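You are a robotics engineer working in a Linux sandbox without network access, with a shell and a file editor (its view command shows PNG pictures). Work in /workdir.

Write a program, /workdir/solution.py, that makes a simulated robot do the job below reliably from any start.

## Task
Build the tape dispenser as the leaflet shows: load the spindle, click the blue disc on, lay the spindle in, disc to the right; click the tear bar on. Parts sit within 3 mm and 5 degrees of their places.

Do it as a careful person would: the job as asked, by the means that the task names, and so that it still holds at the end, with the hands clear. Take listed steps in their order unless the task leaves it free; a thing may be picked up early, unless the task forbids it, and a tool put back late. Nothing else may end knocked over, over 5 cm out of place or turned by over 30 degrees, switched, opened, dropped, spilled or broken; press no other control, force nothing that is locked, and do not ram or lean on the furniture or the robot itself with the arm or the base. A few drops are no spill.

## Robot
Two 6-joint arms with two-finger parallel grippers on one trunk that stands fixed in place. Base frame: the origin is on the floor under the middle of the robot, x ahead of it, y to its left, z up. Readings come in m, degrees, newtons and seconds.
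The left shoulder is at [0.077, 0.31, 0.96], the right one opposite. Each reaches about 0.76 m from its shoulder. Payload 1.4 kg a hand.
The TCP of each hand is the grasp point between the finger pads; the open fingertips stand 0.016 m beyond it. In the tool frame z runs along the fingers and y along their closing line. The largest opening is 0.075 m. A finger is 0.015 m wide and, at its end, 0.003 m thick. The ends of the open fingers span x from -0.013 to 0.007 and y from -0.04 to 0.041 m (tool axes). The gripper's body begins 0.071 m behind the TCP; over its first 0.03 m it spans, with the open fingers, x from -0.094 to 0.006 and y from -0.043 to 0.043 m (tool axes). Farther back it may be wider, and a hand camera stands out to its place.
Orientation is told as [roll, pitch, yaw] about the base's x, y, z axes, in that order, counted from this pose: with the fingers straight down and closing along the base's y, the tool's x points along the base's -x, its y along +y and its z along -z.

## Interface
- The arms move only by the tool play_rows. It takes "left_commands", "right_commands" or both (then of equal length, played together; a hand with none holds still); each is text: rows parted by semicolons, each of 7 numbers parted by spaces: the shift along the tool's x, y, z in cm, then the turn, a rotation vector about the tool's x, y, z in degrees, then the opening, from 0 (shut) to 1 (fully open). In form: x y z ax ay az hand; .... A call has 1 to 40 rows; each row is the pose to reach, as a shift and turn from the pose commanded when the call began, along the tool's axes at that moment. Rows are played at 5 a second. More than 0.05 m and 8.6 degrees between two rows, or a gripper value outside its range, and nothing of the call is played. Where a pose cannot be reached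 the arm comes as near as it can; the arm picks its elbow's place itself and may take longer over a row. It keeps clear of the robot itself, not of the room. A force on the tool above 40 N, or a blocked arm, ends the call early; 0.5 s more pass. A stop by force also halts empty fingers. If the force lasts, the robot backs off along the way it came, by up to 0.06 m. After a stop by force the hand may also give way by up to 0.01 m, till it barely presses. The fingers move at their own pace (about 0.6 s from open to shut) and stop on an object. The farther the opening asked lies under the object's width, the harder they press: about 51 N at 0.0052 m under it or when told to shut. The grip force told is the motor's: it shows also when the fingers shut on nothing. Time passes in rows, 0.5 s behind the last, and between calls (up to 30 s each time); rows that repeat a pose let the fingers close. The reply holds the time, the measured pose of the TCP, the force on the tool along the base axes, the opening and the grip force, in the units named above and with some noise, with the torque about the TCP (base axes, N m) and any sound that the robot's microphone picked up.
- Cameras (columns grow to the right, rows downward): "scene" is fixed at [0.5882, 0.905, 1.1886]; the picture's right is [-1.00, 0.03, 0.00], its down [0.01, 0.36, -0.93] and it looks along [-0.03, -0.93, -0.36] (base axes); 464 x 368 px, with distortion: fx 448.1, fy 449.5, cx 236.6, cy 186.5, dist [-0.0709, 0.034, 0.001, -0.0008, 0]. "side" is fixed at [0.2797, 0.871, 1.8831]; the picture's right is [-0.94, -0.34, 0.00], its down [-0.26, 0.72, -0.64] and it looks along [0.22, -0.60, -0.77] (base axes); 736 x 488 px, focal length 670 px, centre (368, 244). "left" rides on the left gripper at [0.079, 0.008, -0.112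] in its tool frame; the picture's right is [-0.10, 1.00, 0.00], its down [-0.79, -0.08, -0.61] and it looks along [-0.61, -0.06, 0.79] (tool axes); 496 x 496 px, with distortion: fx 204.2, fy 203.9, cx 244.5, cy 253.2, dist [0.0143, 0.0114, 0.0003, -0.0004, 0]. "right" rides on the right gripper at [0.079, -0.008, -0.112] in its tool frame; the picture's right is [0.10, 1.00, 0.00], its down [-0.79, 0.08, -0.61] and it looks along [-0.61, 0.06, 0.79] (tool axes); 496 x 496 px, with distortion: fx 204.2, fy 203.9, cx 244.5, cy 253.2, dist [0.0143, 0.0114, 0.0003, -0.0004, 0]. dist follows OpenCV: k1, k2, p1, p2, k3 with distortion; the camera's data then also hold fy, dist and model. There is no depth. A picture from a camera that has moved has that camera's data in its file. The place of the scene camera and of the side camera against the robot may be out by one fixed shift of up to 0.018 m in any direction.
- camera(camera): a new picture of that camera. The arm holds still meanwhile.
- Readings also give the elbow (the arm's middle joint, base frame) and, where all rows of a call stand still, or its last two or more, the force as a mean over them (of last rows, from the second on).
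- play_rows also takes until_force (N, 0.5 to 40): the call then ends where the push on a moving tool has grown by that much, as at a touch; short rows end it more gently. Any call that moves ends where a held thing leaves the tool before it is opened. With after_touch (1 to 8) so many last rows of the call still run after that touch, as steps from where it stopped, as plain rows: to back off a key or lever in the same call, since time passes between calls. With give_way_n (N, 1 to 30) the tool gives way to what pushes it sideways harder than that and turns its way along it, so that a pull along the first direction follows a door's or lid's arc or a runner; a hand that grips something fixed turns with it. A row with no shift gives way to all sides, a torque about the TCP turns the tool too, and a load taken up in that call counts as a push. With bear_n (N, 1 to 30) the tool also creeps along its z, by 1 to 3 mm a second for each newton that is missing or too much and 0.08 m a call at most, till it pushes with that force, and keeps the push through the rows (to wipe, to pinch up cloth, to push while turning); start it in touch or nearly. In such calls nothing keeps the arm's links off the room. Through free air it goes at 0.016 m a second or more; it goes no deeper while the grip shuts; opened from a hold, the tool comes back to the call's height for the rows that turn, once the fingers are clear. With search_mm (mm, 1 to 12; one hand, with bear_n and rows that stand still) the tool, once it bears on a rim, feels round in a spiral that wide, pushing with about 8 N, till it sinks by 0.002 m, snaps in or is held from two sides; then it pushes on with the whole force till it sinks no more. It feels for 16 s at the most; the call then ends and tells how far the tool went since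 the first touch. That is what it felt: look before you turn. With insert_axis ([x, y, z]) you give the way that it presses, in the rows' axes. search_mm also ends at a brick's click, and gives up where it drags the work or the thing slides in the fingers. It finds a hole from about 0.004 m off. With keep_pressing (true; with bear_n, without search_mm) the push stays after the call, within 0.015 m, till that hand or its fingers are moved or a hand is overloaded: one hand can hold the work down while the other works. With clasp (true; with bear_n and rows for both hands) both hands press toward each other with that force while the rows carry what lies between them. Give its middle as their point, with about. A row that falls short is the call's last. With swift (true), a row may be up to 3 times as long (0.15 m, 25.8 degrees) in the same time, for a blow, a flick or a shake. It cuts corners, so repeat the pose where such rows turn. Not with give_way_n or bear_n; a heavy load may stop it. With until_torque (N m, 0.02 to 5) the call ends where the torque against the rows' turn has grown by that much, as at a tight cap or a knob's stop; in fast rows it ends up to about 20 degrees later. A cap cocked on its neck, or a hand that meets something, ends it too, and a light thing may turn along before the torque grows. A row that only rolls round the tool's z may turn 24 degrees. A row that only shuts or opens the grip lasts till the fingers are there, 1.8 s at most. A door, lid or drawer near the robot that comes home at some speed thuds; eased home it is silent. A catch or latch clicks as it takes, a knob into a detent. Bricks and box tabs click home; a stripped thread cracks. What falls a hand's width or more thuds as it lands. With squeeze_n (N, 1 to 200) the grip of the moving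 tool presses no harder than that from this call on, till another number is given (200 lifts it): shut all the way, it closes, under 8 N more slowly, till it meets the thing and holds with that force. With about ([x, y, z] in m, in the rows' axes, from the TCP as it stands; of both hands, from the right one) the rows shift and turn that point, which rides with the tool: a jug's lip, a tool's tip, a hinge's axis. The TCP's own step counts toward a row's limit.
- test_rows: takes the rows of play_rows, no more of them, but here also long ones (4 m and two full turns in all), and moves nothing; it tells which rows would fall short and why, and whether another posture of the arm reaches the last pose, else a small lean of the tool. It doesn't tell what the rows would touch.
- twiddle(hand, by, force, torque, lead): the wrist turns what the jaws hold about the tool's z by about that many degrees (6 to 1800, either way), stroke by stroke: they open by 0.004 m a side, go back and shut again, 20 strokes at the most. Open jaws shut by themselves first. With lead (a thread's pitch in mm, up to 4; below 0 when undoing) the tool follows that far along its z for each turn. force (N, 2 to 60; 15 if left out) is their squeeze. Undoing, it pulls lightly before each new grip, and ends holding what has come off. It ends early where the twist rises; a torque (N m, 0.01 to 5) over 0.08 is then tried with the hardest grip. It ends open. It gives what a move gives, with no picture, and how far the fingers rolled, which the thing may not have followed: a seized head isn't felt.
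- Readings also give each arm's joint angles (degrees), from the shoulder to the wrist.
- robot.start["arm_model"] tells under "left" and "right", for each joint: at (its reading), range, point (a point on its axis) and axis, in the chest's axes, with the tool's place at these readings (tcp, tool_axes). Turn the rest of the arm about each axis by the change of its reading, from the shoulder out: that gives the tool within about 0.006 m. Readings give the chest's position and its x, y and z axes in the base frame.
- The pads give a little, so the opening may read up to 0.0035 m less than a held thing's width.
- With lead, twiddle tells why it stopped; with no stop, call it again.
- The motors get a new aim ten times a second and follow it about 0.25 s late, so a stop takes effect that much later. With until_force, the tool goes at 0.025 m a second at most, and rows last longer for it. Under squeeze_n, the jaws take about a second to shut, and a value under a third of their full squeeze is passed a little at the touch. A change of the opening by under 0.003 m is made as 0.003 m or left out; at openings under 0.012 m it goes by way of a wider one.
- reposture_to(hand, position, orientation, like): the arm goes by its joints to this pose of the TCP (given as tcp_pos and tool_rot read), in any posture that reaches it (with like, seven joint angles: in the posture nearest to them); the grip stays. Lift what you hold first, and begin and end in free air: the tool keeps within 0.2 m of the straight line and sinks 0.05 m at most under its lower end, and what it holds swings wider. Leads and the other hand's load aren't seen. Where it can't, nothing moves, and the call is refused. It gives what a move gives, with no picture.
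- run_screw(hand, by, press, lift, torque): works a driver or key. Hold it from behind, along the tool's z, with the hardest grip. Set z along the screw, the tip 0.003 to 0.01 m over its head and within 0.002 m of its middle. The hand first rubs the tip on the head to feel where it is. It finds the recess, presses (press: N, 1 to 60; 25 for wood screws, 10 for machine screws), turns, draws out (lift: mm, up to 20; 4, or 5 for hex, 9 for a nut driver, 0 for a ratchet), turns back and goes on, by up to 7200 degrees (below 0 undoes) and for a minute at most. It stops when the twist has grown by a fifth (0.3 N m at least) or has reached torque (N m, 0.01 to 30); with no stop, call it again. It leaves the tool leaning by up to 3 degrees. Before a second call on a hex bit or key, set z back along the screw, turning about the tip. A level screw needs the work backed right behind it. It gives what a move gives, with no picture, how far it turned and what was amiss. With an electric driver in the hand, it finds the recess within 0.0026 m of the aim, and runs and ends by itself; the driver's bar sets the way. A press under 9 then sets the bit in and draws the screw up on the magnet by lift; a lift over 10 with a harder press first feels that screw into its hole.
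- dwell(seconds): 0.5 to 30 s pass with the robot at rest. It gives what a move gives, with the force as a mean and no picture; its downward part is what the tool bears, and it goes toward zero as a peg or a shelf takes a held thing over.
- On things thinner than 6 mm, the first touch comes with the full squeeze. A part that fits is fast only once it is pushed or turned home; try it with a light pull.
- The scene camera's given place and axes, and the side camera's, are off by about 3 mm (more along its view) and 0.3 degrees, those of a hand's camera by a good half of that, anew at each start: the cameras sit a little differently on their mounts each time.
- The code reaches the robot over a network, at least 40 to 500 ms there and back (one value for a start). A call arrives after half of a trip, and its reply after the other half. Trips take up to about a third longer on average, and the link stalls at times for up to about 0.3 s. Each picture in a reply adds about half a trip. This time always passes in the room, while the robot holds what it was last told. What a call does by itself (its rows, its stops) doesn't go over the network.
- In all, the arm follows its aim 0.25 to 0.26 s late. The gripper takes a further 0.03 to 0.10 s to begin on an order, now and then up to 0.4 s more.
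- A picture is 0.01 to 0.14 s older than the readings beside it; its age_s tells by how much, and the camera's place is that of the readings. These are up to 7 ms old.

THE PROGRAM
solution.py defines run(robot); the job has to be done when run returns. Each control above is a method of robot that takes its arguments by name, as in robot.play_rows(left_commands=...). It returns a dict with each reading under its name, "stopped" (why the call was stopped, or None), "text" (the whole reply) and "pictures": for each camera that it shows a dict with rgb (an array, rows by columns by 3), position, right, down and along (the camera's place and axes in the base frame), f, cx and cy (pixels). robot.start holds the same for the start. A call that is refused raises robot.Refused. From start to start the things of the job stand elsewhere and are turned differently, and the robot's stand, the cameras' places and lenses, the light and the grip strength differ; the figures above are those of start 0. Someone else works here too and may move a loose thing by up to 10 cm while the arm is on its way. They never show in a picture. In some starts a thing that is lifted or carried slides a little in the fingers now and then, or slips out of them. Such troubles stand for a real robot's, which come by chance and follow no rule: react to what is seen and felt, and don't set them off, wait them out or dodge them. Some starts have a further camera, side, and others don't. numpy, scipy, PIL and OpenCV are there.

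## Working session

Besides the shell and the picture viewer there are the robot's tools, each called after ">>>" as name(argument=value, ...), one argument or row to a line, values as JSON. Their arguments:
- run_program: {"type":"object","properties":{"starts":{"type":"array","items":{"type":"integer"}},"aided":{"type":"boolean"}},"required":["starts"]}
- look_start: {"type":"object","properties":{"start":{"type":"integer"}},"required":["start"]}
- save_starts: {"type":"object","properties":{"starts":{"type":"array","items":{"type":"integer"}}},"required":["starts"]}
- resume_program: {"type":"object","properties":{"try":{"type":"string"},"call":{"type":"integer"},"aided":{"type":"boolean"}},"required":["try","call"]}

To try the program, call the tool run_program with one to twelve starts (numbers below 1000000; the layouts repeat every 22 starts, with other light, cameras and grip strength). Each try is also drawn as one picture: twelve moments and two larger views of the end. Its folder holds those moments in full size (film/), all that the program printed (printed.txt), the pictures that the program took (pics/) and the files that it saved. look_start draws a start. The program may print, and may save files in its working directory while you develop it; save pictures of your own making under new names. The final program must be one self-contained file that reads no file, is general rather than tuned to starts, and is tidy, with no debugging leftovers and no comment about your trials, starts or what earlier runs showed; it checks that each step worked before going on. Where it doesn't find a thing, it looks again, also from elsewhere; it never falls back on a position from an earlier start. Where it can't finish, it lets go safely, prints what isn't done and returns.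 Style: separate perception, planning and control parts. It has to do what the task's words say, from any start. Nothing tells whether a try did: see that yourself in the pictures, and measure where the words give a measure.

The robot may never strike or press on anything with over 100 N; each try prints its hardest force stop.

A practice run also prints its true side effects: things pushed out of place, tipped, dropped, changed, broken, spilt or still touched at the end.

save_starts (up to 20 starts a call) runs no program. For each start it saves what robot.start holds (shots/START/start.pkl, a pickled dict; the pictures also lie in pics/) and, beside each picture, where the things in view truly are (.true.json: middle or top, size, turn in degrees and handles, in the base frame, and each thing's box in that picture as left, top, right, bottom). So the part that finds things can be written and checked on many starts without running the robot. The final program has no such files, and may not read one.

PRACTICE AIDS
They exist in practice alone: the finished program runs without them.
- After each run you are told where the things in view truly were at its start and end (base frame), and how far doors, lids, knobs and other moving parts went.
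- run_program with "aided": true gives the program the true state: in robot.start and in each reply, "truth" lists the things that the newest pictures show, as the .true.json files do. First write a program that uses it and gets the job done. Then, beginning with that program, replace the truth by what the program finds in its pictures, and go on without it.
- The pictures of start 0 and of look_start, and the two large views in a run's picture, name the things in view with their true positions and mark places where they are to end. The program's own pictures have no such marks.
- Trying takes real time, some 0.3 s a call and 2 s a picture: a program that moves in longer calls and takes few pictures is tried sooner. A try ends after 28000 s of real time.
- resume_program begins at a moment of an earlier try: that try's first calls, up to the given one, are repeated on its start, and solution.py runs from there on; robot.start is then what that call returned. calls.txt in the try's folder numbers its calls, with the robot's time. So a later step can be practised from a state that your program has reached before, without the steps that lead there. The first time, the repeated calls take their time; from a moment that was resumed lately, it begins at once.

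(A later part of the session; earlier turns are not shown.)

```bash
cd /workdir && cat src/f_planning.py
```

```text
# ======================================================================================
# Planning
# ======================================================================================

Grip = namedtuple("Grip", "tool width opening cost")
Hold = namedtuple("Hold", "cost side grip")
# A long, narrow fit is entered by one of its ends, leaning, that far inside the seat's end and at first that deep.
Entry = namedtuple("Entry", "ends lean inset bite")
# A thing enters its seat from above by depth, aimed within some distance. It is safely in below the height
# "enough", and the fingers can take it down to "short". Left below "loose", the next part will push it home.
Seat = namedtuple("Seat", "parent local depth within enough short entry middle loose", defaults=[0, None, np.zeros(3), 0])

STAND_OFF, LIFT, HOVER = 0.055, 0.05, 0.025
PLATFORM_FRONT, PLATFORM_TOP = 150, 895
# The robot keeps these spheres about its gripper, camera and wrist (x, y, z, radius) off its own platform.
KEEP_OUT = np.array([(-30, 0, -60, 85), (84, 0, -115, 40), (-44, 0, -166, 50)]) * MM
NO_HOLD = Hold(np.inf, None, None)


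def grips(anchor, closing, approach, reach, width, gap, pitches=range(-60, 61, 10), cost=0.0):
    """Grips on a point of a thing (mm), pitched about the closing line. The fingers end that far beyond the point."""
    family = []
    for way, pitch in product((1, -1), pitches):
        along = FINGER_TIP - (reach - 7 * abs(np.sin(pitch * DEG))) / np.cos(pitch * DEG)
        tool = pose(frame(approach, way * closing, (2, 1)), np.array(anchor) * MM) @ turn(Y, pitch) @ shift(-MM, 0, -along * MM)
        family.append(Grip(tool, width * MM, min((width + 2 * gap) * MM, FULL_OPENING), cost + (pitch / 35) ** 2))
    return family


def pivots(anchor, closing, approach, reach, width, gap, pitches, cost):
    """Grips that swing about a point, with the fingertips that far past it."""
    upright = grips(anchor, closing, approach, reach, width, gap, [0], cost)
    pivot = shift(MM, 0, (FINGER_TIP - reach) * MM)
    return [grip._replace(tool=grip.tool @ pivot @ turn(Y, pitch) @ inverse(pivot)) for grip in upright for pitch in pitches]


ROLL_GRIPS = grips((43.2, 0, 6), X, -Z, 6, 10.5, 9)
PLATE_GRIPS = (grips((0, 0, 58), Y, -Z, 14, 8, 9) + grips((13, 0, 78), Y, -Z, 14, 8, 9, range(-55, 56, 10), cost=1)
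               + grips((0, 0, 30), X, -Y, 3, 56, 8, range(-60, 61, 10), cost=5))
GRIPS = {
    "first plate": PLATE_GRIPS,
    "second plate": PLATE_GRIPS,
    "spindle": grips((0, 0, 127), Y, -Z, 10, PIN, 16),
    "red roll": ROLL_GRIPS,
    "yellow roll": ROLL_GRIPS,
    "spacer": grips((42, 0, 3), X, -Z, 4.5, 8, 9),
    "disc": grips((0, 0, 10), Y, -Z, 5, 42, 9),
    "tear bar": grips((0, 0, 9), X, -Z, 6.5, 18, 10) + pivots((0, 0, 9), Y, -Z, 2, 70, 3, range(-120, 121, 10), 4),
    "reel": (grips((0, 0, 133), Y, -Z, 8, PIN, 16, (-60, -50, -40, -30, 30, 40, 50, 60))
             + grips((36, 0, 69.8), Z, -X, 9, 68.5, 4, (-20, 0, 20), cost=6)),
}

# Turns of a tool that points more or less down.
LEANING = np.array([turn(Z, way) @ turn(Y, lean) @ turn(Z, roll) @ pose(DOWN)
                    for way, lean, roll in product(range(0, 360, 30), (0, 12, 24, 32, 40, 48), range(0, 360, 30))])
LEANING_COST = (angle_between(LEANING[:, :3, 2], -Z) / 30) ** 2

RINGS = ("red roll", "spacer", "yellow roll")
# Where shut fingertips press a thing down that hangs above its place, in mm.
TAP_POINTS = {"red roll": (45, 0, 12), "spacer": (43.5, 0, 5), "yellow roll": (45, 0, 12), "tear bar": (0, 0, BAR_TOP)}
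TAP_POINTS |= dict.fromkeys(PLATES, (15, 0, PLATE_TOP))
# The ways in which a thing can be put down safely, unless that is upright.
STEADY = {"spindle": turn(X, [95]), "tear bar": turn(Y, [0, 90])} | dict.fromkeys(PLATES, turn(X, [0, 90]))


def ring_seat(foot, height, gripped, loose):
    depth = DRUM_TOP - foot
    short = depth - height + gripped + 1
    return Seat("spindle", shift(z=(foot + height / 2) * MM), depth * MM, 1.2 * MM, 0, short * MM, loose=loose * MM)


def slot_seat(y):
    return Seat("base", shift(SLOT_X * MM, y * MM, SLOT_FLOOR * MM), (BASE_TOP - SLOT_FLOOR) * MM, 0.7 * MM, 10 * MM, 2 * MM,
                Entry(np.outer((28 * MM, -28 * MM), X), 11, 5 * MM, 6.5 * MM))


REEL_MIDDLE = (KEY_FOOT + BOSS_TOP) / 2 * MM * Z
SEATS = {
    "socket": Seat("roll board", shift(*np.multiply(SOCKET, MM), (SOCKET_TOP - KEY_DEPTH - KEY_FOOT) * MM),
                   (KEY_DEPTH + KEY_FOOT) * MM, 0.8 * MM, (KEY_DEPTH + 6) * MM, loose=(KEY_DEPTH + 7) * MM),
    "left slot": slot_seat(SLOT_Y),
    "right slot": slot_seat(-SLOT_Y),
    "red roll": ring_seat(FLANGE_TOP, 24, 12, 12),
    "spacer": ring_seat(FLANGE_TOP + 24, 10, 6.5, 36),
    "yellow roll": ring_seat(FLANGE_TOP + 34, 24, 12, 4),
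    "boss": Seat("spindle", shift(z=DRUM_TOP * MM), (SPINDLE_TOP - DRUM_TOP) * MM, MM, 6 * MM, 3 * MM),
    "notches": Seat("base", shift(SLOT_X * MM, 0, (SLOT_FLOOR + NOTCH_FLOOR + PIN / 2) * MM) @ turn(X, 90) @ pose(p=-REEL_MIDDLE),
                    35 * MM, 1.2 * MM, 13 * MM, 0, Entry(np.outer(-44 * MM, Y), 5, 2 * MM, 8 * MM), REEL_MIDDLE),
    "ridge": Seat("base", shift(POST_X * MM, 0, POST_TOP * MM), (RIDGE_TOP - POST_TOP) * MM, 0.7 * MM, 4 * MM, 1.5 * MM,
                  Entry(np.outer((29 * MM, -29 * MM), Y), 10, -4 * MM, 6 * MM)),
}


def ways_in(name, parent):
    """The turns in which a thing may be held at its seat. Let go askew on the table, the tear bar drops flat."""
    if (name, parent) != ("tear bar", "table"):
        return KINDS[name].symmetry
    return (TWICE[:, None] @ BAR_AXIS @ turn(Y, [0, -25, 25]) @ inverse(BAR_AXIS)).reshape(-1, 4, 4)


def misfit(scene, name, seat):
    """How far the thing is off its seat, along the parent's axes; by how many degrees; and the seat's nearest pose."""
    kind, T = KINDS[name], scene.relative(name, seat.parent)
    goals = seat.local @ kind.symmetry
    turns = twist_of(inverse(goals) @ T)[:, 3:]
    k = np.linalg.norm(turns, axis=1).argmin()
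    return apply(T, seat.middle) - apply(goals[k], seat.middle), np.linalg.norm(turns[k, :2 if kind.round else 3]) / DEG, goals[k]


def entered(scene, name, seat):
    offset, degrees, _ = misfit(scene, name, seat)
    return np.linalg.norm(offset[:2]) < 8 * MM and -6 * MM < offset[2] < seat.depth + 3 * MM and degrees < 25


def seated(scene, name, seat):
    offset, degrees, _ = misfit(scene, name, seat)
    return np.linalg.norm(offset[:2]) < 3 * MM and abs(offset[2]) < 2.5 * MM and degrees < 4.5


def approach(tools, rise=LIFT):
    """For each tool pose, the poses on the way there along the fingers, and on the way up."""
    return np.stack([tools @ shift(z=-back) for back in (0, 0.01, 0.025, STAND_OFF)] + [shift(z=rise) @ tools], -3)


class Planner:
    """Chooses grips and paths that the arms can reach and that keep clear of the things and the room."""

    # The robot's platform and the other arm, where it is parked.
    ROBOT = {side: Shape().box(0, 0, 2 * PLATFORM_FRONT, 1000, 0, PLATFORM_TOP, GREY)
             .box(150, -SIGN[side] * 480, 330, 240, 1000, 1400, GREY) for side in SIDES}
    EASY, DETOUR = 9, 4  # a cost that needs no second thought, and the cost of putting a thing down on the way

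    def __init__(self, scene):
        self.scene = scene
        self.troubles = {side: [] for side in SIDES}  # postures in which something went wrong

    def gaps(self, side, angles, opening, load=(), ignore=()):
        """For each obstacle, the least room left to the arm and to what it carries at any of these joint angles."""
        scene = self.scene
        spheres = [hand_spheres(opening)]
        spheres += [np.insert(apply(scene.relative(name, side), KINDS[name].outline[::2]), 3, MM, 1) for name in load]
        spheres = np.concatenate(spheres)
        joints = scene.kinematics[side].chain(angles)[1]
        forearm = joints[:, 3:4] + np.linspace(0, 0.6, 4)[:, None] * (joints[:, 2:3] - joints[:, 3:4])
        points = np.concatenate([apply(scene.hand_at(side, angles), spheres[:, :3]), forearm], 1).reshape(-1, 3)
        radii = np.tile(np.r_[spheres[:, 3], [0.045] * 4], len(angles))
        height = points[:, 2] - scene.pose("table")[2, 3]
        gaps = {"table": (height - radii).min(), "leaflet": (scene.back() + 0.025 + 0.27 * height - points[:, 0] - radii).min()}
        bodies = {name: (KINDS[name].shape, scene.pose(name)) for name in scene.known() if name not in (*load, *ignore)}
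        for name, (shape, T) in (bodies | {"robot": (self.ROBOT[side], pose())}).items():
            local = apply(inverse(T), points)
            near = np.maximum(shape.low - local, local - shape.high).max(-1) - radii < 0.03
            gaps[name] = (shape.distance(local[near]) - radii[near]).min(initial=0.03)
        return gaps

    def postures(self, side, ways):
        """For each way of the tool, its joint angles and how awkward they are; infinite out of reach."""
        angles, bulk = self.scene.angles_for(side, ways), hand_spheres(0)[-8:]
        margin = self.scene.kinematics[side].margin(angles).min(-1)
        height = (apply(ways, bulk[:, :3])[..., 2] - bulk[:, 3]).min((-1, -2)) - TABLE_HEIGHT
        beyond = np.maximum(apply(ways, KEEP_OUT[:, :3])[..., ::2] - (PLATFORM_FRONT * MM, PLATFORM_TOP * MM), 0)
        room = (np.linalg.norm(beyond, axis=-1) - KEEP_OUT[:, 3]).min((-1, -2))
        strains = np.mean((angles[..., 4] / DEG / 50) ** 2 + (angles[..., 5] / DEG / 110) ** 2, -1)
        strains += (np.maximum(22 - margin, 0) / 10) ** 2 + (np.maximum(11 - margin, 0) / 2.5) ** 2
        strains += (np.maximum(0.02 - room, 0) / 0.01) ** 2
        for trouble in self.troubles[side]:
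            strains += 2 * np.exp(-((np.linalg.norm(angles - trouble, axis=-1).min(-1) / (20 * DEG)) ** 2))
        return angles, np.where((margin > 2) & (np.minimum(height, room) > 0), strains, np.inf)

    def stance(self, side, ways, opening, work, ignore=(), costs=0):
        """The cost and the number of the best of these ways of the tool.

        The fingers may come close to the work; from all else the arm had better keep a distance.
        """
        angles, strains = self.postures(side, ways)
        strains, best = strains + costs, (np.inf, 0)
        for k in np.argsort(strains):
            if strains[k] >= best[0]:
                break
            gaps = self.gaps(side, angles[k], opening, ignore=ignore)
            crowding = sum(max(1 - gap / (0.004 if name in work else 0.015), 0) ** 2 for name, gap in gaps.items())
            if min(gaps.values()) > 0:
                best = min(best, (strains[k] + 3 * crowding, k))
        return best

    def placing(self, name, hold, seat):
        """The best way into the seat with this hold: its cost, the thing's pose there, and the end that leads."""
        goals, grip, parent, costs = seat.local @ ways_in(name, seat.parent), hold.grip, self.scene.pose(seat.parent), 0
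        ends = seat.entry.ends if seat.entry else np.zeros((1, 3))
        goals, ends = np.repeat(goals, len(ends), 0), np.tile(ends, (len(goals), 1))
        ways = approach(shift(z=seat.short) @ parent @ goals @ grip.tool, seat.depth - seat.short + HOVER)
        if seat.entry:
            points, outward = apply(goals, seat.middle) + ends, unit(ends)
            leaning = turn(np.cross(Z, outward), seat.entry.lean) @ pose(p=-points) @ goals @ grip.tool
            mouth = [pose(p=points + seat.depth * Z + k * seat.entry.inset * outward) @ leaning for k in (-1, 1)]
            ways = np.concatenate([ways, parent @ np.stack(mouth, 1)], 1)
            costs = len(seat.entry.ends[1:]) * (1 - np.sum(outward * (goals @ grip.tool)[:, :3, 0], 1))  # best toward the camera
        cost, k = self.stance(hold.side, ways, min(grip.width + 0.008, FULL_OPENING), [seat.parent], self.scene.riders(name), costs)
        return cost, goals[k], ends[k]

    def pickings(self, name, family):
        """The best hold for each arm and each grip that can take the thing where it is."""
        holds = []
        for grip, side in product(family, SIDES):
            tools = KINDS[name].symmetry @ grip.tool
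            cost, k = self.stance(side, approach(self.scene.pose(name) @ tools), grip.opening, self.scene.riders(name) + ["table"])
            holds.append(Hold(grip.cost + cost, side, grip._replace(tool=tools[k])))
        return [hold for hold in holds if hold.cost < np.inf]

    def placings(self, name, family, seat):
        """Each hold, with what it costs to bring the thing into the seat with it."""
        holds = [Hold(grip.cost, side, grip) for grip, side in product(family, SIDES)]
        return [hold._replace(cost=hold.cost + self.placing(name, hold, seat)[0]) for hold in holds]

    def cheapest(self, name, holds, seat):
        """The hold that brings the thing into the seat at the least cost in all."""
        best = NO_HOLD
        for hold in sorted(holds, key=lambda hold: hold.cost):
            if hold.cost < best.cost and (cost := hold.cost + self.placing(name, hold, seat)[0]) < best.cost:
                best = hold._replace(cost=cost)
        return best

    def resting_places(self, name):
        """Seats on bare parts of the table in which the thing lies steadily."""
        scene, spots = self.scene, table_grid(0.025).reshape(-1, 3)
        outline = np.concatenate([apply(scene.relative(rider, name), KINDS[rider].outline) for rider in scene.riders(name)])
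        rests = STEADY.get(name, pose()[None]) @ pose(p=-KINDS[name].shape.middle)
        rests = shift(z=-apply(rests, outline)[..., 2].min(-1)) @ rests
        taken = [scene.cells[~(scene.cloth & scene.top)]]
        for other in set(scene.known()) - set(scene.riders(name)):
            shape, local = KINDS[other].shape, apply(scene.relative("table", other), scene.cells)
            taken.append(scene.cells[np.linalg.norm(local - np.clip(local, shape.low, shape.high), axis=-1) < 0.01])
        taken = KDTree(np.concatenate(taken)[:, :2])
        spots = spots[(taken.query(spots[:, :2])[0] > 0.025) & (np.abs(spots[:, :2]) < 0.47).all(1)]
        poses = (pose(p=spots)[:, None, None] @ turn(Z, np.arange(0, 360, 30))[:, None] @ rests).reshape(-1, 4, 4)
        poses = poses[taken.query(apply(poses, outline[::1 + len(outline) // 40])[..., :2])[0].min(-1) > 0.016]
        chosen = np.random.default_rng(0).permutation(len(poses))[:1200]
        return [Seat("table", T, HOVER, 3 * MM, 6 * MM, 2 * MM * (name == "tear bar")) for T in poses[chosen]]

    def stopover(self, name, firsts, lasts=(), spare=()):
        """Where best to put the thing down with one of the first holds, so that it can go on to one of the last.

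        Gives the first hold, with the cost of it all, and the place. The way on may have one more stopover.
        """
        places, best = self.resting_places(name) + list(spare), (NO_HOLD, None)
        if not places:
            return best
        rests = np.array([self.scene.pose(place.parent) @ place.local for place in places])

        def strains(holds, turns=KINDS[name].symmetry):
            poses = rests[:, None] @ turns[::3 if KINDS[name].round else 1]
            return np.array([self.postures(hold.side, approach(poses @ hold.grip.tool))[1].min(1) for hold in holds])

        def least(table, holds):
            return (table + np.array([[hold.cost] for hold in holds])).min(0)

        bounds = least(strains(firsts, ways_in(name, "table")), firsts)
        if lasts:
            table = strains(lasts)
            longer = (strains(lasts, ways_in(name, "table")) + least(table, lasts)).min(1) + self.DETOUR
            lasts = [hold._replace(cost=min(hold.cost, hold.grip.cost + cost)) for hold, cost in zip(lasts, longer)]
            bounds += least(table, lasts)
        for k in np.argsort(bounds)[:40]:
            if bounds[k] < best[0].cost:
                hold = self.cheapest(name, firsts, places[k])
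                cost = hold.cost + self.DETOUR + (self.cheapest(name, lasts, places[k]).cost if lasts else 0)
                if cost < best[0].cost:
                    best = hold._replace(cost=cost), places[k]
        return best

    def transfer(self, name, family, seat, holds, spare=()):
        """The best of these holds, and where to take the thing with it: into its seat, or to a stopover first."""
        plans = [(self.cheapest(name, holds, seat), seat)]
        if holds and plans[0][0].cost > self.EASY:
            plans.append(self.stopover(name, holds, self.placings(name, family, seat), spare))
        return min(plans, key=lambda plan: plan[0].cost)

    def walled_in(self, name, seat, other, other_seat):
        """Whether the thing's seat is hard to get at once the other thing is in place."""
        before = self.scene.save()
        self.scene.put(other, other_seat.parent, other_seat.local, 0)
        cost = min(hold.cost for hold in self.placings(name, GRIPS[name], seat))
        self.scene.restore(before)
        return cost > self.EASY

    def viewing(self, point):
        """An empty hand and its pose for a close look at a point."""
        tools, empty = pose(p=point) @ LEANING @ shift(z=-0.085), [side for side in SIDES if not self.scene.riders(side)]
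        views = [(*self.stance(side, tools[:, None], FULL_OPENING, (), costs=LEANING_COST), side) for side in empty]
        cost, k, side = min(views, default=(np.inf, 0, None))
        return (side, tools[k]) if cost < np.inf else None

    def tapping(self, name, point):
        """The best hold for pressing a point of the thing down with the lowest corner of the shut fingertips."""
        corner = np.clip(-6 * LEANING[:, 2, :2], -1, 1) * (7, 3) + (1, 0)
        tools = pose(p=point) @ LEANING @ shift(*-corner.T * MM, -FINGER_TIP * MM)
        riders, holds = self.scene.riders(name), []
        for side in SIDES:
            cost, k = self.stance(side, approach(tools), 0, [self.scene.nodes[name].parent], riders, LEANING_COST)
            holds.append(Hold(cost, side, Grip(inverse(self.scene.pose(name)) @ tools[k], 0, 0, 0)))
        return min(holds, key=lambda hold: hold.cost)

    def raised(self, side, angles, level):
        """The posture with the tool at that height or above, drawn in toward the shoulder where reach demands."""
        kinematics = self.scene.kinematics[side]
        T = kinematics.forward(angles)
        if T[2, 3] >= level:
            return angles
        inward = unit((kinematics.root - T[:3, 3]) * (1, 1, 0))
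        options = kinematics.solve(pose(p=(level - T[2, 3]) * Z + np.outer(np.arange(0, 0.15, 0.01), inward)) @ T)
        return options[np.minimum(kinematics.margin(options), 3).argmax()]

    def route(self, side, start, goal, openings, load=()):
        """Joint angles to pass through: up as far as needed, across, and down. The fingers move on the way across."""
        kinematics, best = self.scene.kinematics[side], (-np.inf, np.array([start, goal]))

        def shortfall(a, b, opening, leeway):
            path = np.linspace(a, b, 2 + int(np.abs(b - a).max() / DEG / 1.5))
            gaps = self.gaps(side, path, opening, load)
            return min(gap - min(leeway.get(name, 1) - 2 * MM, 0.02) for name, gap in gaps.items())

        first, last = (self.gaps(side, end[None], opening, load) for end, opening in zip((start, goal), openings))
        room = {name: min(first[name], last[name]) for name in ("robot", "leaflet")}
        for level in np.arange(0.78, 1.12, 0.03):
            corners = np.array([start, self.raised(side, start, level), self.raised(side, goal, level), goal])
            if kinematics.margin(corners[1:3]).min() >= min(0, kinematics.margin(corners[::3]).min()):
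                worst = min(shortfall(*corners[:2], openings[0], first), shortfall(*corners[2:], openings[1], last),
                            *(shortfall(*corners[1:3], opening, room) for opening in set(openings)))
                if worst > best[0] + 0.1 * MM:
                    best = worst, corners
                if worst >= 0:
                    break
        return best[1]
```

```bash
cd /workdir && cat src/c_filter.py src/e_finder.py
```

```text
# ======================================================================================
# Perception
# ======================================================================================

TABLE_HEIGHT = 0.75
WORK_AREA = (0.15, 0.68), (-0.56, 0.56)


def spread(shift_mm, turn_degrees):
    """Standard deviations of a twist."""
    return np.r_[np.broadcast_to(shift_mm, 3) * MM, np.broadcast_to(turn_degrees, 3) * DEG]


def slack(name, T, shift_mm, turn_degrees):
    """How far a thing at pose T may be off. The boards and the base stay flat on the table."""
    if name not in FIXTURES:
        return spread(shift_mm, turn_degrees)
    return np.kron(np.eye(2), np.abs(T[:3, :3].T)) @ spread((shift_mm, shift_mm, 0.2), (0.05, 0.05, turn_degrees))


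def table_grid(step):
    """Points on the table, in rows that run away from the robot."""
    return np.stack(np.meshgrid(*(np.arange(*span, step) for span in WORK_AREA), 0.0), -1)[:, :, 0]


def read_pose(reply, side):
    return tool_pose(reply[side + "_tcp_pos"], reply[side + "_tool_rot"])


def camera_pose(picture):
    axes = np.array([picture["right"], picture["down"], picture["along"]]).T
    return pose(Rotation.from_matrix(axes).as_matrix(), picture["position"])


class Node:
    """A frame that rides on its parent. Its error is a small twist in its own axes."""

    def __init__(self, parent, local, slot):
        self.parent, self.local, self.slot = parent, local, slot

    def basis(self):
        return np.eye(6)

    def nudge(self, step):
        self.local = self.local @ pose_of(step)


class Joints(Node):
    """The frame at the end of an arm. Its error is an offset in each joint's reading."""

    def __init__(self, parent, kinematics, slot):
        super().__init__(parent, pose(), slot)
        self.kinematics, self.angles, self.offsets = kinematics, np.zeros(6), np.zeros(6)

    def basis(self):
        jacobian = self.kinematics.jacobian(self.angles + self.offsets, self.local[:3, 3])
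        return np.kron(np.eye(2), self.local[:3, :3].T) @ jacobian

    def nudge(self, step):
        self.offsets = self.offsets + step
        self.local = self.kinematics.forward(self.angles + self.offsets)


class Scene:
    """Where the things, the hands and their cameras are, with one covariance for all (a Kalman filter)."""

    JOINT_OFFSET, ROOT, MOUNT = 2.5 * DEG, spread(2, 0.3), spread((1.2, 1.2, 2), 0.12)
    SAG, SAG_RANGE = spread(1.5, 0.3), 1.5  # what offsets don't explain, and over how many radians it changes
    BACKLASH = np.array([0.16, 0, 0, 0, 0.07, 0.06]) * DEG
    PLAY, FLEX = spread(0.6, 0.08), spread(0.25, 0.03)  # what changes with each move, and with each newton of push

    def __init__(self, start):
        self.nodes, self.found, self.opening = {}, set(), dict.fromkeys(SIDES, FULL_OPENING)
        self.kinematics = {side: Kinematics(start, side) for side in SIDES}
        self.mounts = {side: inverse(read_pose(start, side)) @ camera_pose(start["pictures"][side]) for side in SIDES}
        self.anchors = {}  # the held things, as their hands' cameras have them
        self.cells = table_grid(0.01)
        # Where the cloth has been seen, and where it surely lies on the table and doesn't hang over its front edge.
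        self.cloth, self.top = np.zeros((2,) + self.cells.shape[:2], bool)
        deviations = []

        def add(name, kind, parent, local, deviation):
            self.nodes[name] = kind(parent, local, slice(6 * len(self.nodes), 6 * len(self.nodes) + 6))
            deviations.append(np.broadcast_to(deviation, 6))

        add("table", Node, None, shift(z=TABLE_HEIGHT), spread((0, 0, 3), (0.1, 0.1, 0)))
        for side in SIDES:
            add(side + " root", Node, None, pose(), self.ROOT)
            add(side + " joints", Joints, side + " root", self.kinematics[side], self.JOINT_OFFSET)
            add(side + " sag", Node, side + " joints", pose(), self.SAG)
            add(side, Node, side + " sag", pose(), self.PLAY)
            add(side + " camera", Node, side, self.mounts[side], self.MOUNT)
        for name in KINDS:
            add(name, Node, "table", pose(), 0)
        self.covariance = np.diag(np.concatenate(deviations) ** 2)
        for side in SIDES:
            self.read_arm(side, read_pose(start, side))

    def pose(self, name):
        if name is None:
            return pose()
        return self.pose(self.nodes[name].parent) @ self.nodes[name].local

    def relative(self, name, to):
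        return inverse(self.pose(to)) @ self.pose(name)

    def ancestors(self, name):
        parent = self.nodes[name].parent
        return [] if parent is None else [parent] + self.ancestors(parent)

    def known(self):
        return [name for name in KINDS if self.found >= KINDS.keys() & {name, *self.ancestors(name)}]

    def riders(self, name):
        """The thing and all that rides on it."""
        return [other for other in self.known() if name in [other] + self.ancestors(other)]

    def back(self):
        """The x at which the work ends; the leaflet stands behind it."""
        return max((apply(self.pose(name), KINDS[name].outline)[:, 0].max() for name in self.found.intersection(FIXTURES)), default=0.55)

    def built_in(self, name):
        return self.nodes[name].parent in ("base", "spindle")

    def sensitivity(self, name, to):
        """How the filter's errors add up to the error of one frame against another, in the first one's axes."""
        rows, own = np.zeros((6, len(self.covariance))), inverse(self.pose(name))
        for sign, end in ((1, name), (-1, to)):
            for link in [end] + self.ancestors(end):
                node = self.nodes[link]
                rows[:, node.slot] += sign * adjoint(own @ self.pose(link)) @ node.basis()
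        return rows

    def uncertainty(self, name, to):
        rows = self.sensitivity(name, to)
        return rows @ self.covariance @ rows.T

    def nudge(self, step):
        for node in self.nodes.values():
            node.nudge(step[node.slot])

    def save(self):
        return {name: dict(vars(node)) for name, node in self.nodes.items()}, self.covariance.copy(), set(self.found)

    def restore(self, saved):
        for name, values in saved[0].items():
            vars(self.nodes[name]).update(values)
        self.covariance, self.found = saved[1].copy(), set(saved[2])

    def read_arm(self, side, reading):
        """Takes the tool's pose as the motors read it. Gives the angles of the links, which trail the motors."""
        joints, sag, motors = self.nodes[side + " joints"], self.nodes[side + " sag"], self.kinematics[side].solve(reading)
        angles = np.clip(joints.angles, motors - self.BACKLASH, motors + self.BACKLASH)
        keep = np.exp(-np.linalg.norm(angles - joints.angles) / self.SAG_RANGE)
        joints.angles = angles
        joints.nudge(0)
        sag.local = pose_of(keep * twist_of(sag.local))
        self.covariance[sag.slot] *= keep
        self.covariance[:, sag.slot] *= keep
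        self.loosen(side + " sag", self.SAG * np.sqrt(1 - keep**2))
        return angles

    def flex(self, side, push):
        """After a move, the hand is a little off where the links should hold it, the more so under a downward push."""
        up = self.pose(side + " sag")[2, :3]
        self.put(side, side + " sag", pose(p=up * self.FLEX[2] * push), np.hypot(self.PLAY, self.FLEX * push))

    def angles_for(self, side, tool):
        """The joint angles at which the hand truly has this pose."""
        end = inverse(self.pose(side + " root")) @ tool @ inverse(self.nodes[side + " sag"].local)
        return self.kinematics[side].solve(end) - self.nodes[side + " joints"].offsets

    def hand_at(self, side, angles):
        end = self.kinematics[side].forward(angles + self.nodes[side + " joints"].offsets)
        return self.pose(side + " root") @ end @ self.nodes[side + " sag"].local

    def loosen(self, name, deviation, about=np.eye(4)):
        """The frame may have moved by about that much, at and along the axes of a pose on it."""
        slot, change = self.nodes[name].slot, adjoint(about) * deviation
        self.covariance[slot, slot] += change @ change.T

    def unsettle(self, name, shift_mm, turn_degrees):
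        """The thing may have been nudged by about that much."""
        self.loosen(name, slack(name, self.pose(name), shift_mm, turn_degrees))

    def slide(self, name, shift_mm, turn_degrees):
        """The held thing may have slid between the pads by about that much; a round one may also have rocked."""
        rock = 0.8 if KINDS[name].round else 0.2
        deviation = spread((shift_mm, rock / 2, shift_mm), (rock, turn_degrees, 1.5 * rock))
        self.loosen(name, deviation, self.relative(self.nodes[name].parent, name))

    def grasp(self, name, side, grip):
        """The fingers have shut on the thing and lined it up with their pads."""
        self.loosen(name, spread((0.6, 1.5, 0.6), (2, 1.2, 2)), self.relative(side, name))
        self.attach(name, side)
        rows = (adjoint(inverse(grip)) @ self.sensitivity(name, side))[1::2]
        self.constrain(rows, -twist_of(self.relative(name, side) @ grip)[1::2], spread(0.3, 0.8 if KINDS[name].round else 0.1)[1::2])
        self.anchors[side] = self.relative(name, side + " camera")

    def recall(self, name, side):
        """A held thing looks alike in every picture, so each is weighed against its place in the grip alone."""
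        self.put(name, side + " camera", self.anchors[side], 0)
        self.attach(name, side)
        self.slide(name, 0.7, 1.5)

    def note_slip(self, name, side):
        now, tool = self.relative(name, side + " camera"), self.relative(side, name)
        if differ(now @ tool, self.anchors[side] @ tool, 1.5 * MM, 2):
            self.anchors[side] = now

    def put(self, name, parent, local, deviation):
        """Starts a thing's estimate afresh."""
        node = self.nodes[name]
        node.parent, node.local = parent, local
        self.covariance[node.slot] = self.covariance[:, node.slot] = 0
        self.loosen(name, deviation)
        self.found.add(name)

    def attach(self, name, parent):
        """From now on the thing rides on this parent."""
        node, change = self.nodes[name], np.eye(len(self.covariance))
        change[node.slot] = self.sensitivity(name, parent)
        node.local, node.parent = self.relative(name, parent), parent
        self.covariance = change @ self.covariance @ change.T

    def constrain(self, rows, errors, deviations):
        """Takes in measurements: rows times the filter's error equal errors, within deviations."""
        gain = self.covariance @ rows.T
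        gain = gain @ np.linalg.inv(rows @ gain + np.diag(np.square(deviations)))
        self.nudge(gain @ errors)
        self.covariance = self.covariance - gain @ rows @ self.covariance


class Guesser:
    """Suggests poses on the table for one kind of thing from the colours in a picture."""

    def __init__(self, view, table, kind, fixture, others):
        self.view, self.table, self.kind, self.fixture = view, table, kind, fixture
        own = view.colours[..., kind.colours].max(-1)
        ground = view.colours[..., [CLOTH] if fixture else [CLOTH, WOOD, GREEN]].max(-1)
        # 1 for the kind's colour, -1 for what it would lie on, a little under 0 for other known things
        self.evidence = np.where(view.render(others) | view.beyond, -0.01, own - ground).astype("f4")

    def spots(self, count):
        """Where the kind's colour gathers in a patch of about its size."""
        view, kind, radius = self.view, self.kind, self.kind.shape.radius
        spots, spokes = table_grid(radius / 6).reshape(-1, 3), turn(Z, np.arange(0, 360, 22.5))[:, :3, 0]

        def share(mask, *radii):
            ring = np.concatenate([spokes * radius * r for r in radii]) + apply(kind.rests[0], kind.shape.middle)
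            pixels = view.project(apply(self.table, spots[:, None] + ring))
            return (view.lookup(cv2.GaussianBlur(mask.astype("f4"), (0, 0), 1.5), pixels) * view.shows(pixels)).mean(1)

        score = share(self.evidence > 0.3, 0.15, 0.35, 0.5, 0.65) * share(self.evidence < 0, 1.1, 1.3, 1.6) ** 4
        for _ in range(count):
            if score.max() > 0.01:
                yield (best := spots[score.argmax()])
                score[np.linalg.norm(spots - best, axis=1) < 1.2 * radius] = 0

    def match(self, T):
        """Slides the silhouette of the kind at pose T over the evidence. Gives the best score and its pose."""
        view, table, shape = self.view, self.table, self.kind.shape
        outline = view.project(apply(table @ T, self.kind.outline))
        low, high = np.maximum(outline.min(0), -100), np.minimum(outline.max(0), view.size + 100)
        if (high - low).min() < 3:
            return 0, T
        step = np.sqrt(np.prod(high - low)) / 32
        gap = int(2 / step)
        border, slide = gap + 3, 24
        counts = ((high - low) / step).astype(int) + 2 * (border + slide) + 2
        grid = np.stack(np.meshgrid(*map(np.arange, counts)), -1) * step + low - (border + slide) * step
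        inner = grid[slide:-slide, slide:-slide]
        covered = view.cast([(shape, table @ T)], view.rays(inner.reshape(-1, 2)))[2] >= 0
        covered = covered.reshape(inner.shape[:2]).astype("f4")
        surround = np.subtract(*(cv2.dilate(covered, np.ones((2 * width + 1,) * 2)) for width in (border, gap)))
        patch = cv2.remap(self.evidence, grid.astype("f4"), None, cv2.INTER_LINEAR)
        scores = cv2.matchTemplate(patch, covered, cv2.TM_CCORR) / (covered.sum() + 1)
        scores -= 0.8 * cv2.matchTemplate(np.maximum(patch + 0.3, 0), surround, cv2.TM_CCORR) / (surround.sum() + 1)
        offset = (np.array(np.unravel_index(scores.argmax(), scores.shape))[::-1] - slide) * step
        middle, eye = apply(T, shape.middle[None]), inverse(table)[:3, 3]
        ray = view.rays(view.project(apply(table, middle)) + offset)[0] @ table[:3, :3]
        return scores.max(), pose(p=eye + ray * (middle[0, 2] - eye[2]) / min(ray[2], -0.05) - middle[0]) @ T

    def poses(self, spot):
        """The resting poses near a spot whose silhouettes fit best."""
        kind, rated, best = self.kind, [], []
        for rest in kind.rests:
            span = 360 / len(kind.symmetry) if abs(rest[2, 2]) > 0.99 else 360
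            turns = pose(p=spot + (not self.fixture) * BOARD_TOP * MM * Z) @ turn(Z, np.arange(0, span, 15)) @ rest
            rough = sorted(map(self.match, turns), key=lambda item: -item[0])
            rated += [self.match(T) for _, T in rough[:12 if self.fixture else 4]]
        rated.sort(key=lambda item: -item[0])
        for score, T in rated:
            inside = all(low < x < high for x, (low, high) in zip(T[:2, 3], WORK_AREA))
            if inside and score > max(0.1, 0.6 * rated[0][0]) and not any(self.alike(T, other) for other in best):
                best.append(T)
        return best[:4]

    def alike(self, a, b):
        gap = twist_of(inverse(a) @ b @ self.kind.symmetry)
        near = np.linalg.norm(gap[:, :3], axis=1) < max(0.02, self.kind.shape.radius / 3)
        return (near & (np.linalg.norm(gap[:, 3:], axis=1) < 25 * DEG)).any()


class Look:
    """Brings the scene up to date with one picture: follows known things and finds missing or moved ones."""

    ENOUGH_POINTS, DOUBTFUL, ABSENT, MOVED_BY = 20, 0.33, 0.15, 0.14

    def __init__(self, scene, picture, side):
        scene.read_arm(side, camera_pose(picture) @ inverse(scene.mounts[side]))
        self.scene, self.view = scene, View(picture, side, scene)
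        self.fit, self.seen, self.missed = Fit(scene, self.view), set(), set()
        self.fingers = scene.opening[side] > FULL_OPENING - MM

    def update(self, wanted, options=()):
        """Afterwards, seen and missed hold the things that were and weren't where the scene has them.

        options: things that may have settled anew, each with the poses on its parent that it may have, and their deviation.
        """
        scene, fit = self.scene, self.fit
        needed = {link for name in (*wanted, *scene.riders(self.view.side)) for link in [name] + scene.ancestors(name)}
        if options:
            self.align([name for name in scene.known() if name not in scene.riders(options[0][0])])
        for option in options:
            self.choose(*option)
        start = fit.save()
        self.align(scene.known())
        doubtful = [name for name in scene.known() if (name in wanted or not scene.built_in(name)) and self.doubted(name)]
        if doubtful:
            fit.restore(start)
            self.align([name for name in scene.known() if name not in doubtful])
        for name in sorted(doubtful, key=lambda name: (len(scene.ancestors(name)), name not in FIXTURES)):
            if self.doubted(name) and not (self.follow(name) or self.trace(name) if name in needed else self.moved(name)):
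                self.missed.add(name)
        for name in KINDS:
            if name in wanted and name not in scene.found and (name not in PLATES or "plate board" in scene.found):
                self.relocate(name)
        if "tear bar" in set(wanted) & scene.found - self.missed and scene.nodes["tear bar"].parent == "table":
            self.find_blade()
        fit.drop(self.missed)
        fit.run([name for name in scene.known() if name not in self.missed], 2, self.fingers)
        fit.commit()
        self.map_cloth()
        counts = {name: len(edges.points) for name, edges in fit.matched.items()}
        self.seen = {name for name in scene.known() if name not in self.missed
                     and sum(counts.get(rider, 0) for rider in scene.riders(name)) >= self.ENOUGH_POINTS}
        return self

    def map_cloth(self):
        scene, view = self.scene, self.view
        points = apply(scene.relative("table", view.camera), scene.cells)
        pixels = view.project(points)
        in_sight = (points[..., 2] > 0.05) & view.shows(pixels, 4) & ~view.lookup(view.hidden, pixels)
        cloth = in_sight & (view.lookup(view.colours, pixels)[..., CLOTH] > 0.5)
        scene.cloth |= cloth
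        scene.top |= np.logical_or.accumulate(cloth & (scene.cells[..., 0] < scene.pose(view.camera)[0, 3]), 1)

    def align(self, names):
        def vague(name):
            T = self.scene.relative(name, self.view.camera)
            blur = np.sqrt(np.trace(self.scene.uncertainty(name, self.view.camera)[:3, :3])) / np.linalg.norm(T[:3, 3])
            return blur > 0.025 and self.view.shows(self.view.project(T[:3, 3]))

        self.fit.run(names, 0 if any(map(vague, names)) else 1, self.fingers)

    def doubted(self, name):
        support = self.fit.support(self.scene.riders(name))
        return len(support) >= self.ENOUGH_POINTS and support.mean() < self.DOUBTFUL

    def sure(self, name):
        """Grey and black things need more proof than coloured ones, since much else looks like them."""
        support = self.fit.support(self.scene.riders(name))
        needed = 0.5 if name in FIXTURES or KINDS[name].colours[0] in (BLACK, GREY, CREAM) else 0.38
        return len(support) >= self.ENOUGH_POINTS and support.sum() > needed * (len(support) + 5)

    def merit(self, name):
        return np.sum(self.fit.support(self.scene.riders(name), creases=True) - 0.3)

    def follow(self, name):
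        """Tries whether the thing has only shifted a little."""
        scene, fit, before = self.scene, self.fit, self.fit.save()
        for stage, size in ((1, 5), (0, 15)):
            if scene.nodes[name].parent in SIDES:
                scene.slide(name, size / 2, size)
            else:
                scene.unsettle(name, size, size)
            fit.run(scene.riders(name), stage)
            if self.sure(name):
                return True
            fit.restore(before)
        return False

    def trace(self, name):
        """Looks for a thing that isn't where it was: swung in the fingers, or put elsewhere."""
        scene, fit, before = self.scene, self.fit, self.fit.save()
        if scene.nodes[name].parent not in SIDES:
            return self.relocate(name)
        self.choose(name, turn(Y, np.arange(-60, 61, 15)) @ scene.nodes[name].local, spread(4, 5))
        if not (found := self.sure(name)):
            fit.restore(before)
        return found

    def moved(self, name):
        """Looks nearby for a thing that isn't needed now, but only if it is plainly gone."""
        scene, support = self.scene, self.fit.support(self.scene.riders(name))
        gone = len(support) >= self.ENOUGH_POINTS * (4 if name in FIXTURES else 1) and support.mean() < self.ABSENT
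        return gone and scene.nodes[name].parent == "table" and self.relocate(name, scene.pose(name)[:2, 3])

    def choose(self, name, poses, deviation):
        scene, fit, rated = self.scene, self.fit, []
        before = fit.save()
        for T in poses:
            fit.restore(before)
            fit.put(name, scene.nodes[name].parent, T, deviation)
            fit.run(scene.riders(name))
            rated.append((self.merit(name), fit.save()))
        fit.restore(max(rated, key=lambda item: item[0])[1])

    def relocate(self, name, near=None):
        """Tries the thing wherever the colours suggest, or only near a spot, and keeps the best sure pose."""
        scene, fit, before, fixture = self.scene, self.fit, self.fit.save(), name in FIXTURES
        group = [name] + scene.riders(name)
        others = [body for other, body in fit.bodies().items() if other not in group and (fixture or other not in FIXTURES)]
        guesser = Guesser(self.view, scene.relative("table", self.view.camera), KINDS[name], fixture, others)
        fit.drop(group)
        fresh, best = fit.save(), (0, before)
        for spot in guesser.spots(2 if fixture else 4):
            for T in guesser.poses(spot) if near is None or np.linalg.norm(spot[:2] - near) < self.MOVED_BY else ():
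                fit.restore(fresh)
                fit.put(name, "table", T, slack(name, T, 20, 6))
                if name == "plate board":
                    self.fill_holder()
                fit.run(scene.riders(name), 0 if fixture else 1)
                if self.sure(name) and not self.taken(name) and (merit := self.merit(name)) > best[0]:
                    best = merit, fit.save()
        fit.restore(best[1])
        return best[1] is not before

    def taken(self, name):
        """Whether the thing would stand in the air, in the place of another, or in that of the leaflet."""
        scene, T = self.scene, self.scene.relative(name, "table")
        middle = apply(T, KINDS[name].shape.middle)
        rivals = [other for other in scene.known() if (other in FIXTURES) == (name in FIXTURES) and other not in scene.riders(name)]
        gaps = [np.linalg.norm(apply(scene.relative(other, "table"), KINDS[other].shape.middle) - middle) for other in rivals]
        afloat = abs(apply(T, KINDS[name].outline)[:, 2].min() - 0.012) > 0.035
        return afloat or min(gaps, default=1) < 0.008 or middle[0] > scene.back() + 0.04

    def fill_holder(self):
        for name, side in zip(PLATES, (1, -1)):
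            if name not in self.scene.found:
                self.fit.put(name, "plate board", shift(HOLDER_X * MM, side * HOLDER_Y * MM, BOARD_TOP * MM), spread(0.5, 1))

    def teeth(self):
        """How strongly the picture ripples where the blade's teeth should be, less what a close view must show."""
        view, bodies, along = self.view, self.fit.bodies(), np.linspace(-30, 30, 90)
        points = apply(bodies["tear bar"][1], np.outer(along * MM, Y) + (BLADE_TOP - 1) * MM * Z)
        pixels = view.project(points)
        reach = view.cast(list(bodies.values()), view.rays(pixels))[0]
        in_sight = np.mean((reach > np.linalg.norm(points, axis=1) - 3 * MM) & view.shows(pixels))
        span = pixels[-1] - pixels[0]
        lines = pixels + np.arange(-2, 3)[:, None, None] * unit(span[::-1] * (1, -1))
        light = np.log(cv2.remap(view.rgb, lines.astype("f4"), None, cv2.INTER_CUBIC).clip(0) + 6)
        wave = np.hanning(len(along)) * np.exp(2j * np.pi * along / TOOTH)
        ripple = np.abs(wave @ (light - light.mean(1, keepdims=True))).max() * 4 / len(along)
        return ripple - 0.04 * in_sight * (np.linalg.norm(span) > 55)

    def find_blade(self):
        """The bar's outline is nearly the same on each long side, so the blade has to tell how it lies."""
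        scene, fit, name = self.scene, self.fit, "tear bar"
        if len(fit.support([name])) < self.ENOUGH_POINTS or self.teeth() > 0.04:
            return
        start, now = fit.save(), scene.nodes[name].local @ BAR_AXIS
        best = self.teeth() + 0.015, start
        level = pose(frame(now[:3, 1], Z, (1, 2)), now[:3, 3])
        for T in level @ turn(Y, [0, 90, -90]) @ inverse(BAR_AXIS):
            fit.restore(start)
            fit.put(name, "table", T, spread(4, (6, 2.5, 6)))
            fit.run([name])
            if not self.doubted(name) and (teeth := self.teeth()) > best[0]:
                best = teeth, fit.save()
        fit.restore(best[1])
```

```bash
cd /workdir && cat dev/build.sh dev/full.py dev/res.py dev/sum.sh dev/lg.sh && cat dev/harness.py | head -120
```

```text
#!/bin/bash
cd /workdir; cat src/*.py ${1:+dev/harness.py dev/$1} > solution.py; python -m py_compile solution.py
def run(robot):
    Job.ATTEMPTS = 7; Fitting.TRIES = 7
    try: Job(Recorder(robot)).run()
    except Exception: _tb.print_exc()
    say('END t=%.0fs' % (_time.time() - _T0))
def run(robot):
    import glob
    Job.ATTEMPTS = 7; Fitting.TRIES = 7
    for line in open('/workdir/dev/target.txt'):
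        r, n, count = line.split(); n = int(n)
        t = [float(l.split()[1]) for l in open('/workdir/runs/%s/calls.txt' % r) if l.split()[0] == str(n)][0]
        if abs(t - robot.start['time_s']) < 3: break
    else: print('no checkpoint', robot.start['time_s']); return
    H, more = resume(robot, r, n); J = more['job']; J.attempts.clear()
    try:
        for _ in range(int(count)):
            if u := J.undone(): J.attempts[u[0]] += 1; J.attempt(J.advance, u[0])
    except Exception: _tb.print_exc()
    print(r, n, 'undone', J.undone())
#!/bin/bash
for R in /workdir/runs/$1*; do echo "== $R"; grep -v '^Setback' $R/printed.txt | tail -8 | cut -c1-100; grep -E 'CHECKPOINT|PLAN|SETBACK|INSPECT|  ! |END|REFUSED' $R/dev.txt | sed -e 's/CHECKPOINT /#/; s/STEP //; s/ sd \[.*//; s/INSPECT /I /; s/  */ /g; s/ t=[0-9]*s//; s/PLAN //; s/cost //; s/pitch /p/; s/ w /w/; s/ (the readings.*//; s/; the commanded.*//; s/\[ /[/' | awk '/^#/{printf "\n"} {printf "%s | ", $0}' | cut -c1-${2:-260}; echo; done
#!/bin/bash
# lg.sh RUN from to : compact log lines between call numbers
awk -v a=$2 -v b=$3 '{n=$1; if($1=="CHECKPOINT"||$1=="!")n=$2; if(n+0>0)c=n+0; if(c>=a&&c<=b)print}' /workdir/runs/$1*/dev.txt | sed -E 's/(second|first) plate//; s/tear bar//; s/ look [rl] [0-9.]*s//; s/ +/ /g; s/\[ /[/g; s/true-est/te/' | cut -c1-${4:-110}


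# ---- development harness ----
import pickle as _pickle, time as _time, traceback as _tb, os as _os, sys as _sys, io as _io
np.set_printoptions(precision=1, suppress=True, linewidth=200)
_U = np.array([1000] * 3 + [1 / DEG] * 3)
_LOG = open('dev.txt', 'w')
def say(*a): print(*a, file=_LOG, flush=True)
class Recorder:
    def __init__(s, robot, first=0):
        s._r = robot; s.start = robot.start; s.Refused = robot.Refused; s.n = first; s.truth = {}; s.last = None
    def __getattr__(s, name):
        f = getattr(s._r, name)
        def call(**kw):
            s.n += 1
            try: rep = f(**kw)
            except s.Refused as e:
                say(s.n, name, 'REFUSED', e); raise
            s.last = rep
            if name == 'camera': s.truth = rep.get('truth') or {}
            else:
                extra = {k: v for k, v in rep.items() if not k.startswith(('left', 'right', 'chest', 'text', 'truth', 'pictures', 'time_s', 'stops so far', 'stopped ')) and v}
                if extra: say('   !', s.n, str(extra).split(' (the readings')[0])
            return rep
        return call
_CLASSES = {}
class _P(_pickle.Pickler):
    def persistent_id(s, o):
        if isinstance(o, Recorder): return 'robot'
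        if isinstance(o, type) and globals().get(o.__name__) is o and o.__module__ == Scene.__module__: return 'class ' + o.__name__
    def reducer_override(s, o):
        if not isinstance(o, (type, Recorder)) and globals().get(type(o).__name__) is type(o) and type(o).__module__ == Scene.__module__:
            if isinstance(o, tuple): return type(o), tuple(o)
            import copyreg; return copyreg._reconstructor, (type(o), object, None), dict(vars(o))
        return NotImplemented
def dump(o, name):
    with open(name, 'wb') as f: _P(f).dump(o)
def load(name, robot=None):
    class Un(_pickle.Unpickler):
        def persistent_load(s, i): return robot if i == 'robot' else globals()[i[6:]]
    return Un(open(name, 'rb')).load()
def checkpoint(H, tag, **more):
    dump((H, more), 'ck_%03d.pkl' % H.robot.n); say('CHECKPOINT', H.robot.n, tag)
_look = Hands.look
def _dev_look(self, arm, *wanted, **kw):
    _os.makedirs('looks', exist_ok=True); before = _io.BytesIO(); _P(before).dump(self.scene); t = _time.time()
    L = _look(self, arm, *wanted, **kw); n = self.robot.n
    dump((before.getvalue(), self.robot.last['pictures'][arm.side], arm.side, wanted, self.scene, self.robot.truth), 'looks/%03d.pkl' % n); dump(kw, 'looks/%03d.opt' % n)
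    sup = {m: L.fit.support(self.scene.riders(m)) for m in (*wanted, *self.held(arm)[:1]) if m in self.scene.found} if len(wanted) < 4 else {}
    say('%3d look %s %.1fs' % (n, arm.side[0], _time.time() - t), ' '.join('%s %d/%.2f' % (m, len(v), v.mean() if len(v) else 0) for m, v in sup.items()), 'MISSED %s' % L.missed if L.missed else '',
        *[truth_of(self, m) for m in (self.held(arm) or wanted)[:1]])
    return L
Hands.look = _dev_look
_move = Arm.move
def _dev_move(self, corners, *a, **k):
    try: return _move(self, corners, *a, **k)
    finally:
        say('%3d move %s' % (self.robot.n, self.side[0]), 'at', self.pose[:3, 3] * 1000, 'miss', self.miss(self.scene.hand_at(self.side, corners[-1])) * _U, 'F', self.force, 'w %.1f' % (self.width * 1000))
Arm.move = _dev_move
def off(H, name, parent, goal):
    sc = H.scene; T = sc.relative(name, parent); G = sc.pose(parent)
    d = twist_of(inverse(goal) @ T); R = goal[:3, :3]; sd = np.sqrt(np.diag(sc.uncertainty(name, parent)))
    return 'off %s sd %s' % (np.r_[R @ d[:3], R @ d[3:]] * _U, sd * _U)
def true(H, word): return [(t['centre'], t['yaw'], t['tilt']) for t in (H.robot.truth['things'] if isinstance(H.robot.truth, dict) and H.robot.truth else H.robot.truth) if t['name'] == word]
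def resume(robot, run, n):
    import glob
    robot = Recorder(robot, n); H, more = load(glob.glob('/workdir/runs/%s*/ck_%03d.pkl' % (run, n))[0], robot); return H, more
def brief(rep): return ' / '.join(l for l in rep['text'].split('\n') if not l.startswith(('left', 'right', 'chest', 'truth')))[:600]
def inspect(H, arm, name, point, views, at=(0.40, 0.0, 0.97)):
    """Holds a point of the thing in front of the other hand's camera. views: (azimuth, elevation, range) of the camera."""
    sc = H.scene; other = H.arms[SIDES[arm.side == 'left']]; at = np.array(at)
    T = pose(p=at - apply(sc.pose(name), np.array(point) * MM)) @ arm.pose; H.travel(arm, sc.angles_for(arm.side, T))
    own = apply(arm.pose, hand_spheres(arm.width)[:, :3]); rad = hand_spheres(arm.width)[:, 3]
    own = np.r_[own, apply(sc.pose(name), KINDS[name].outline)]; rad = np.r_[rad, np.zeros(len(KINDS[name].outline))]
    S = hand_spheres(FULL_OPENING); other.synchronise()
    for az, el, r in views:
        d = rotation(az * SIGN[other.side] * DEG * Z) @ np.array([np.cos(el * DEG), 0, np.sin(el * DEG)]); best = (-9, None)
        for spin, off_axis in product(range(0, 360, 15), (20, 30, 38)):
            cam = pose(frame(-d, Z, (2, 1)), at + r * d) @ turn(Z, spin) @ turn(X, -off_axis); tool = cam @ inverse(sc.mounts[other.side])
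            q = sc.angles_for(other.side, tool); P = apply(tool, S[:, :3])
            gap = (np.linalg.norm(P[:, None] - own, axis=2) - rad - S[:, 3:]).min()
            score = min(other.kinematics.margin(q) / 15, gap / 0.04, min(H.planner.gaps(other.side, q[None], FULL_OPENING).values()) / 0.03)
            if score > best[0]: best = score, q, tool
        say('inspect', az, el, r, best[0])
        if best[0] > 0.4:
            other.glide([sc.angles_for(other.side, pose(p=0.08 * d) @ best[2])]); other.glide([best[1]]); H.look(other); other.glide([sc.angles_for(other.side, pose(p=0.08 * d) @ best[2])])
    H.station(other, H.PARK)

_go = Fitting.go; _flook = Fitting.look
def _fit_say(f, tag):
    d = twist_of(f.scene.relative(f.name, f.seat.parent) @ inverse(f.goal)); say('%3d   %s' % (f.arm.robot.n, tag), 'off', f.offset() * 1000, 'rot', d[3:] / DEG, 'F', f.arm.force)
def _dev_go(f, height, *a, **k):
    Arm.move = _move
    try: _go(f, height, *a, **k)
    finally: Arm.move = _dev_move; _fit_say(f, 'go %.1f' % (height * 1000))
def _dev_flook(f):
    _flook(f); _fit_say(f, 'seen')
Fitting.go = _dev_go; Fitting.look = _dev_flook
_QUIET = [True]
def _dev_move(self, corners, *a, **k):
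    try: return _move(self, corners, *a, **k)
    finally:
        if not _QUIET[0]: say('%3d move %s' % (self.robot.n, self.side[0]), 'at', self.pose[:3, 3] * 1000, 'miss', self.miss(self.scene.hand_at(self.side, corners[-1])) * _U, 'F', self.force, 'w %.1f' % (self.width * 1000))
Arm.move = _dev_move
_PEEK = [False]; _WORD = {'first plate': 'side plate', 'second plate': 'side plate', 'spindle': 'tape spindle', 'red roll': 'red tape roll', 'yellow roll': 'yellow tape roll', 'spacer': 'spacer ring', 'disc': 'blue end disc', 'tear bar': 'tear bar'}

def truth_of(H, name):
    sc = H.scene; tr = H.robot.truth; tr = tr['things'] if isinstance(tr, dict) and tr else tr
    if name not in _WORD or name not in sc.found: return ''
    T = sc.pose(name); mid = apply(T, np.array([0, 0, 0.0075]) if name == 'tear bar' else KINDS[name].shape.middle)
    t = min((t for t in tr if t['name'] == _WORD[name]), key=lambda t: np.linalg.norm(t['centre'] - mid), default=None)
    return '' if t is None else 'true-est %s low %.0f tilt %s/%.0f' % ((t['centre'] - mid) * 1000, t['foot_top_z'][0] * 1000, t['tilt'], angle_between(T[:3, 2], Z))


_advance = Job.advance
def _dev_advance(J, step):
    J.attempts[step] -= 1; checkpoint(J.hands, 'STEP %s #%d t=%.0fs' % (step, J.attempts[step], _time.time() - _T0), job=J); J.attempts[step] += 1
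    _advance(J, step)
Job.advance = _dev_advance; _T0 = _time.time()
_plan = Job.plan
```

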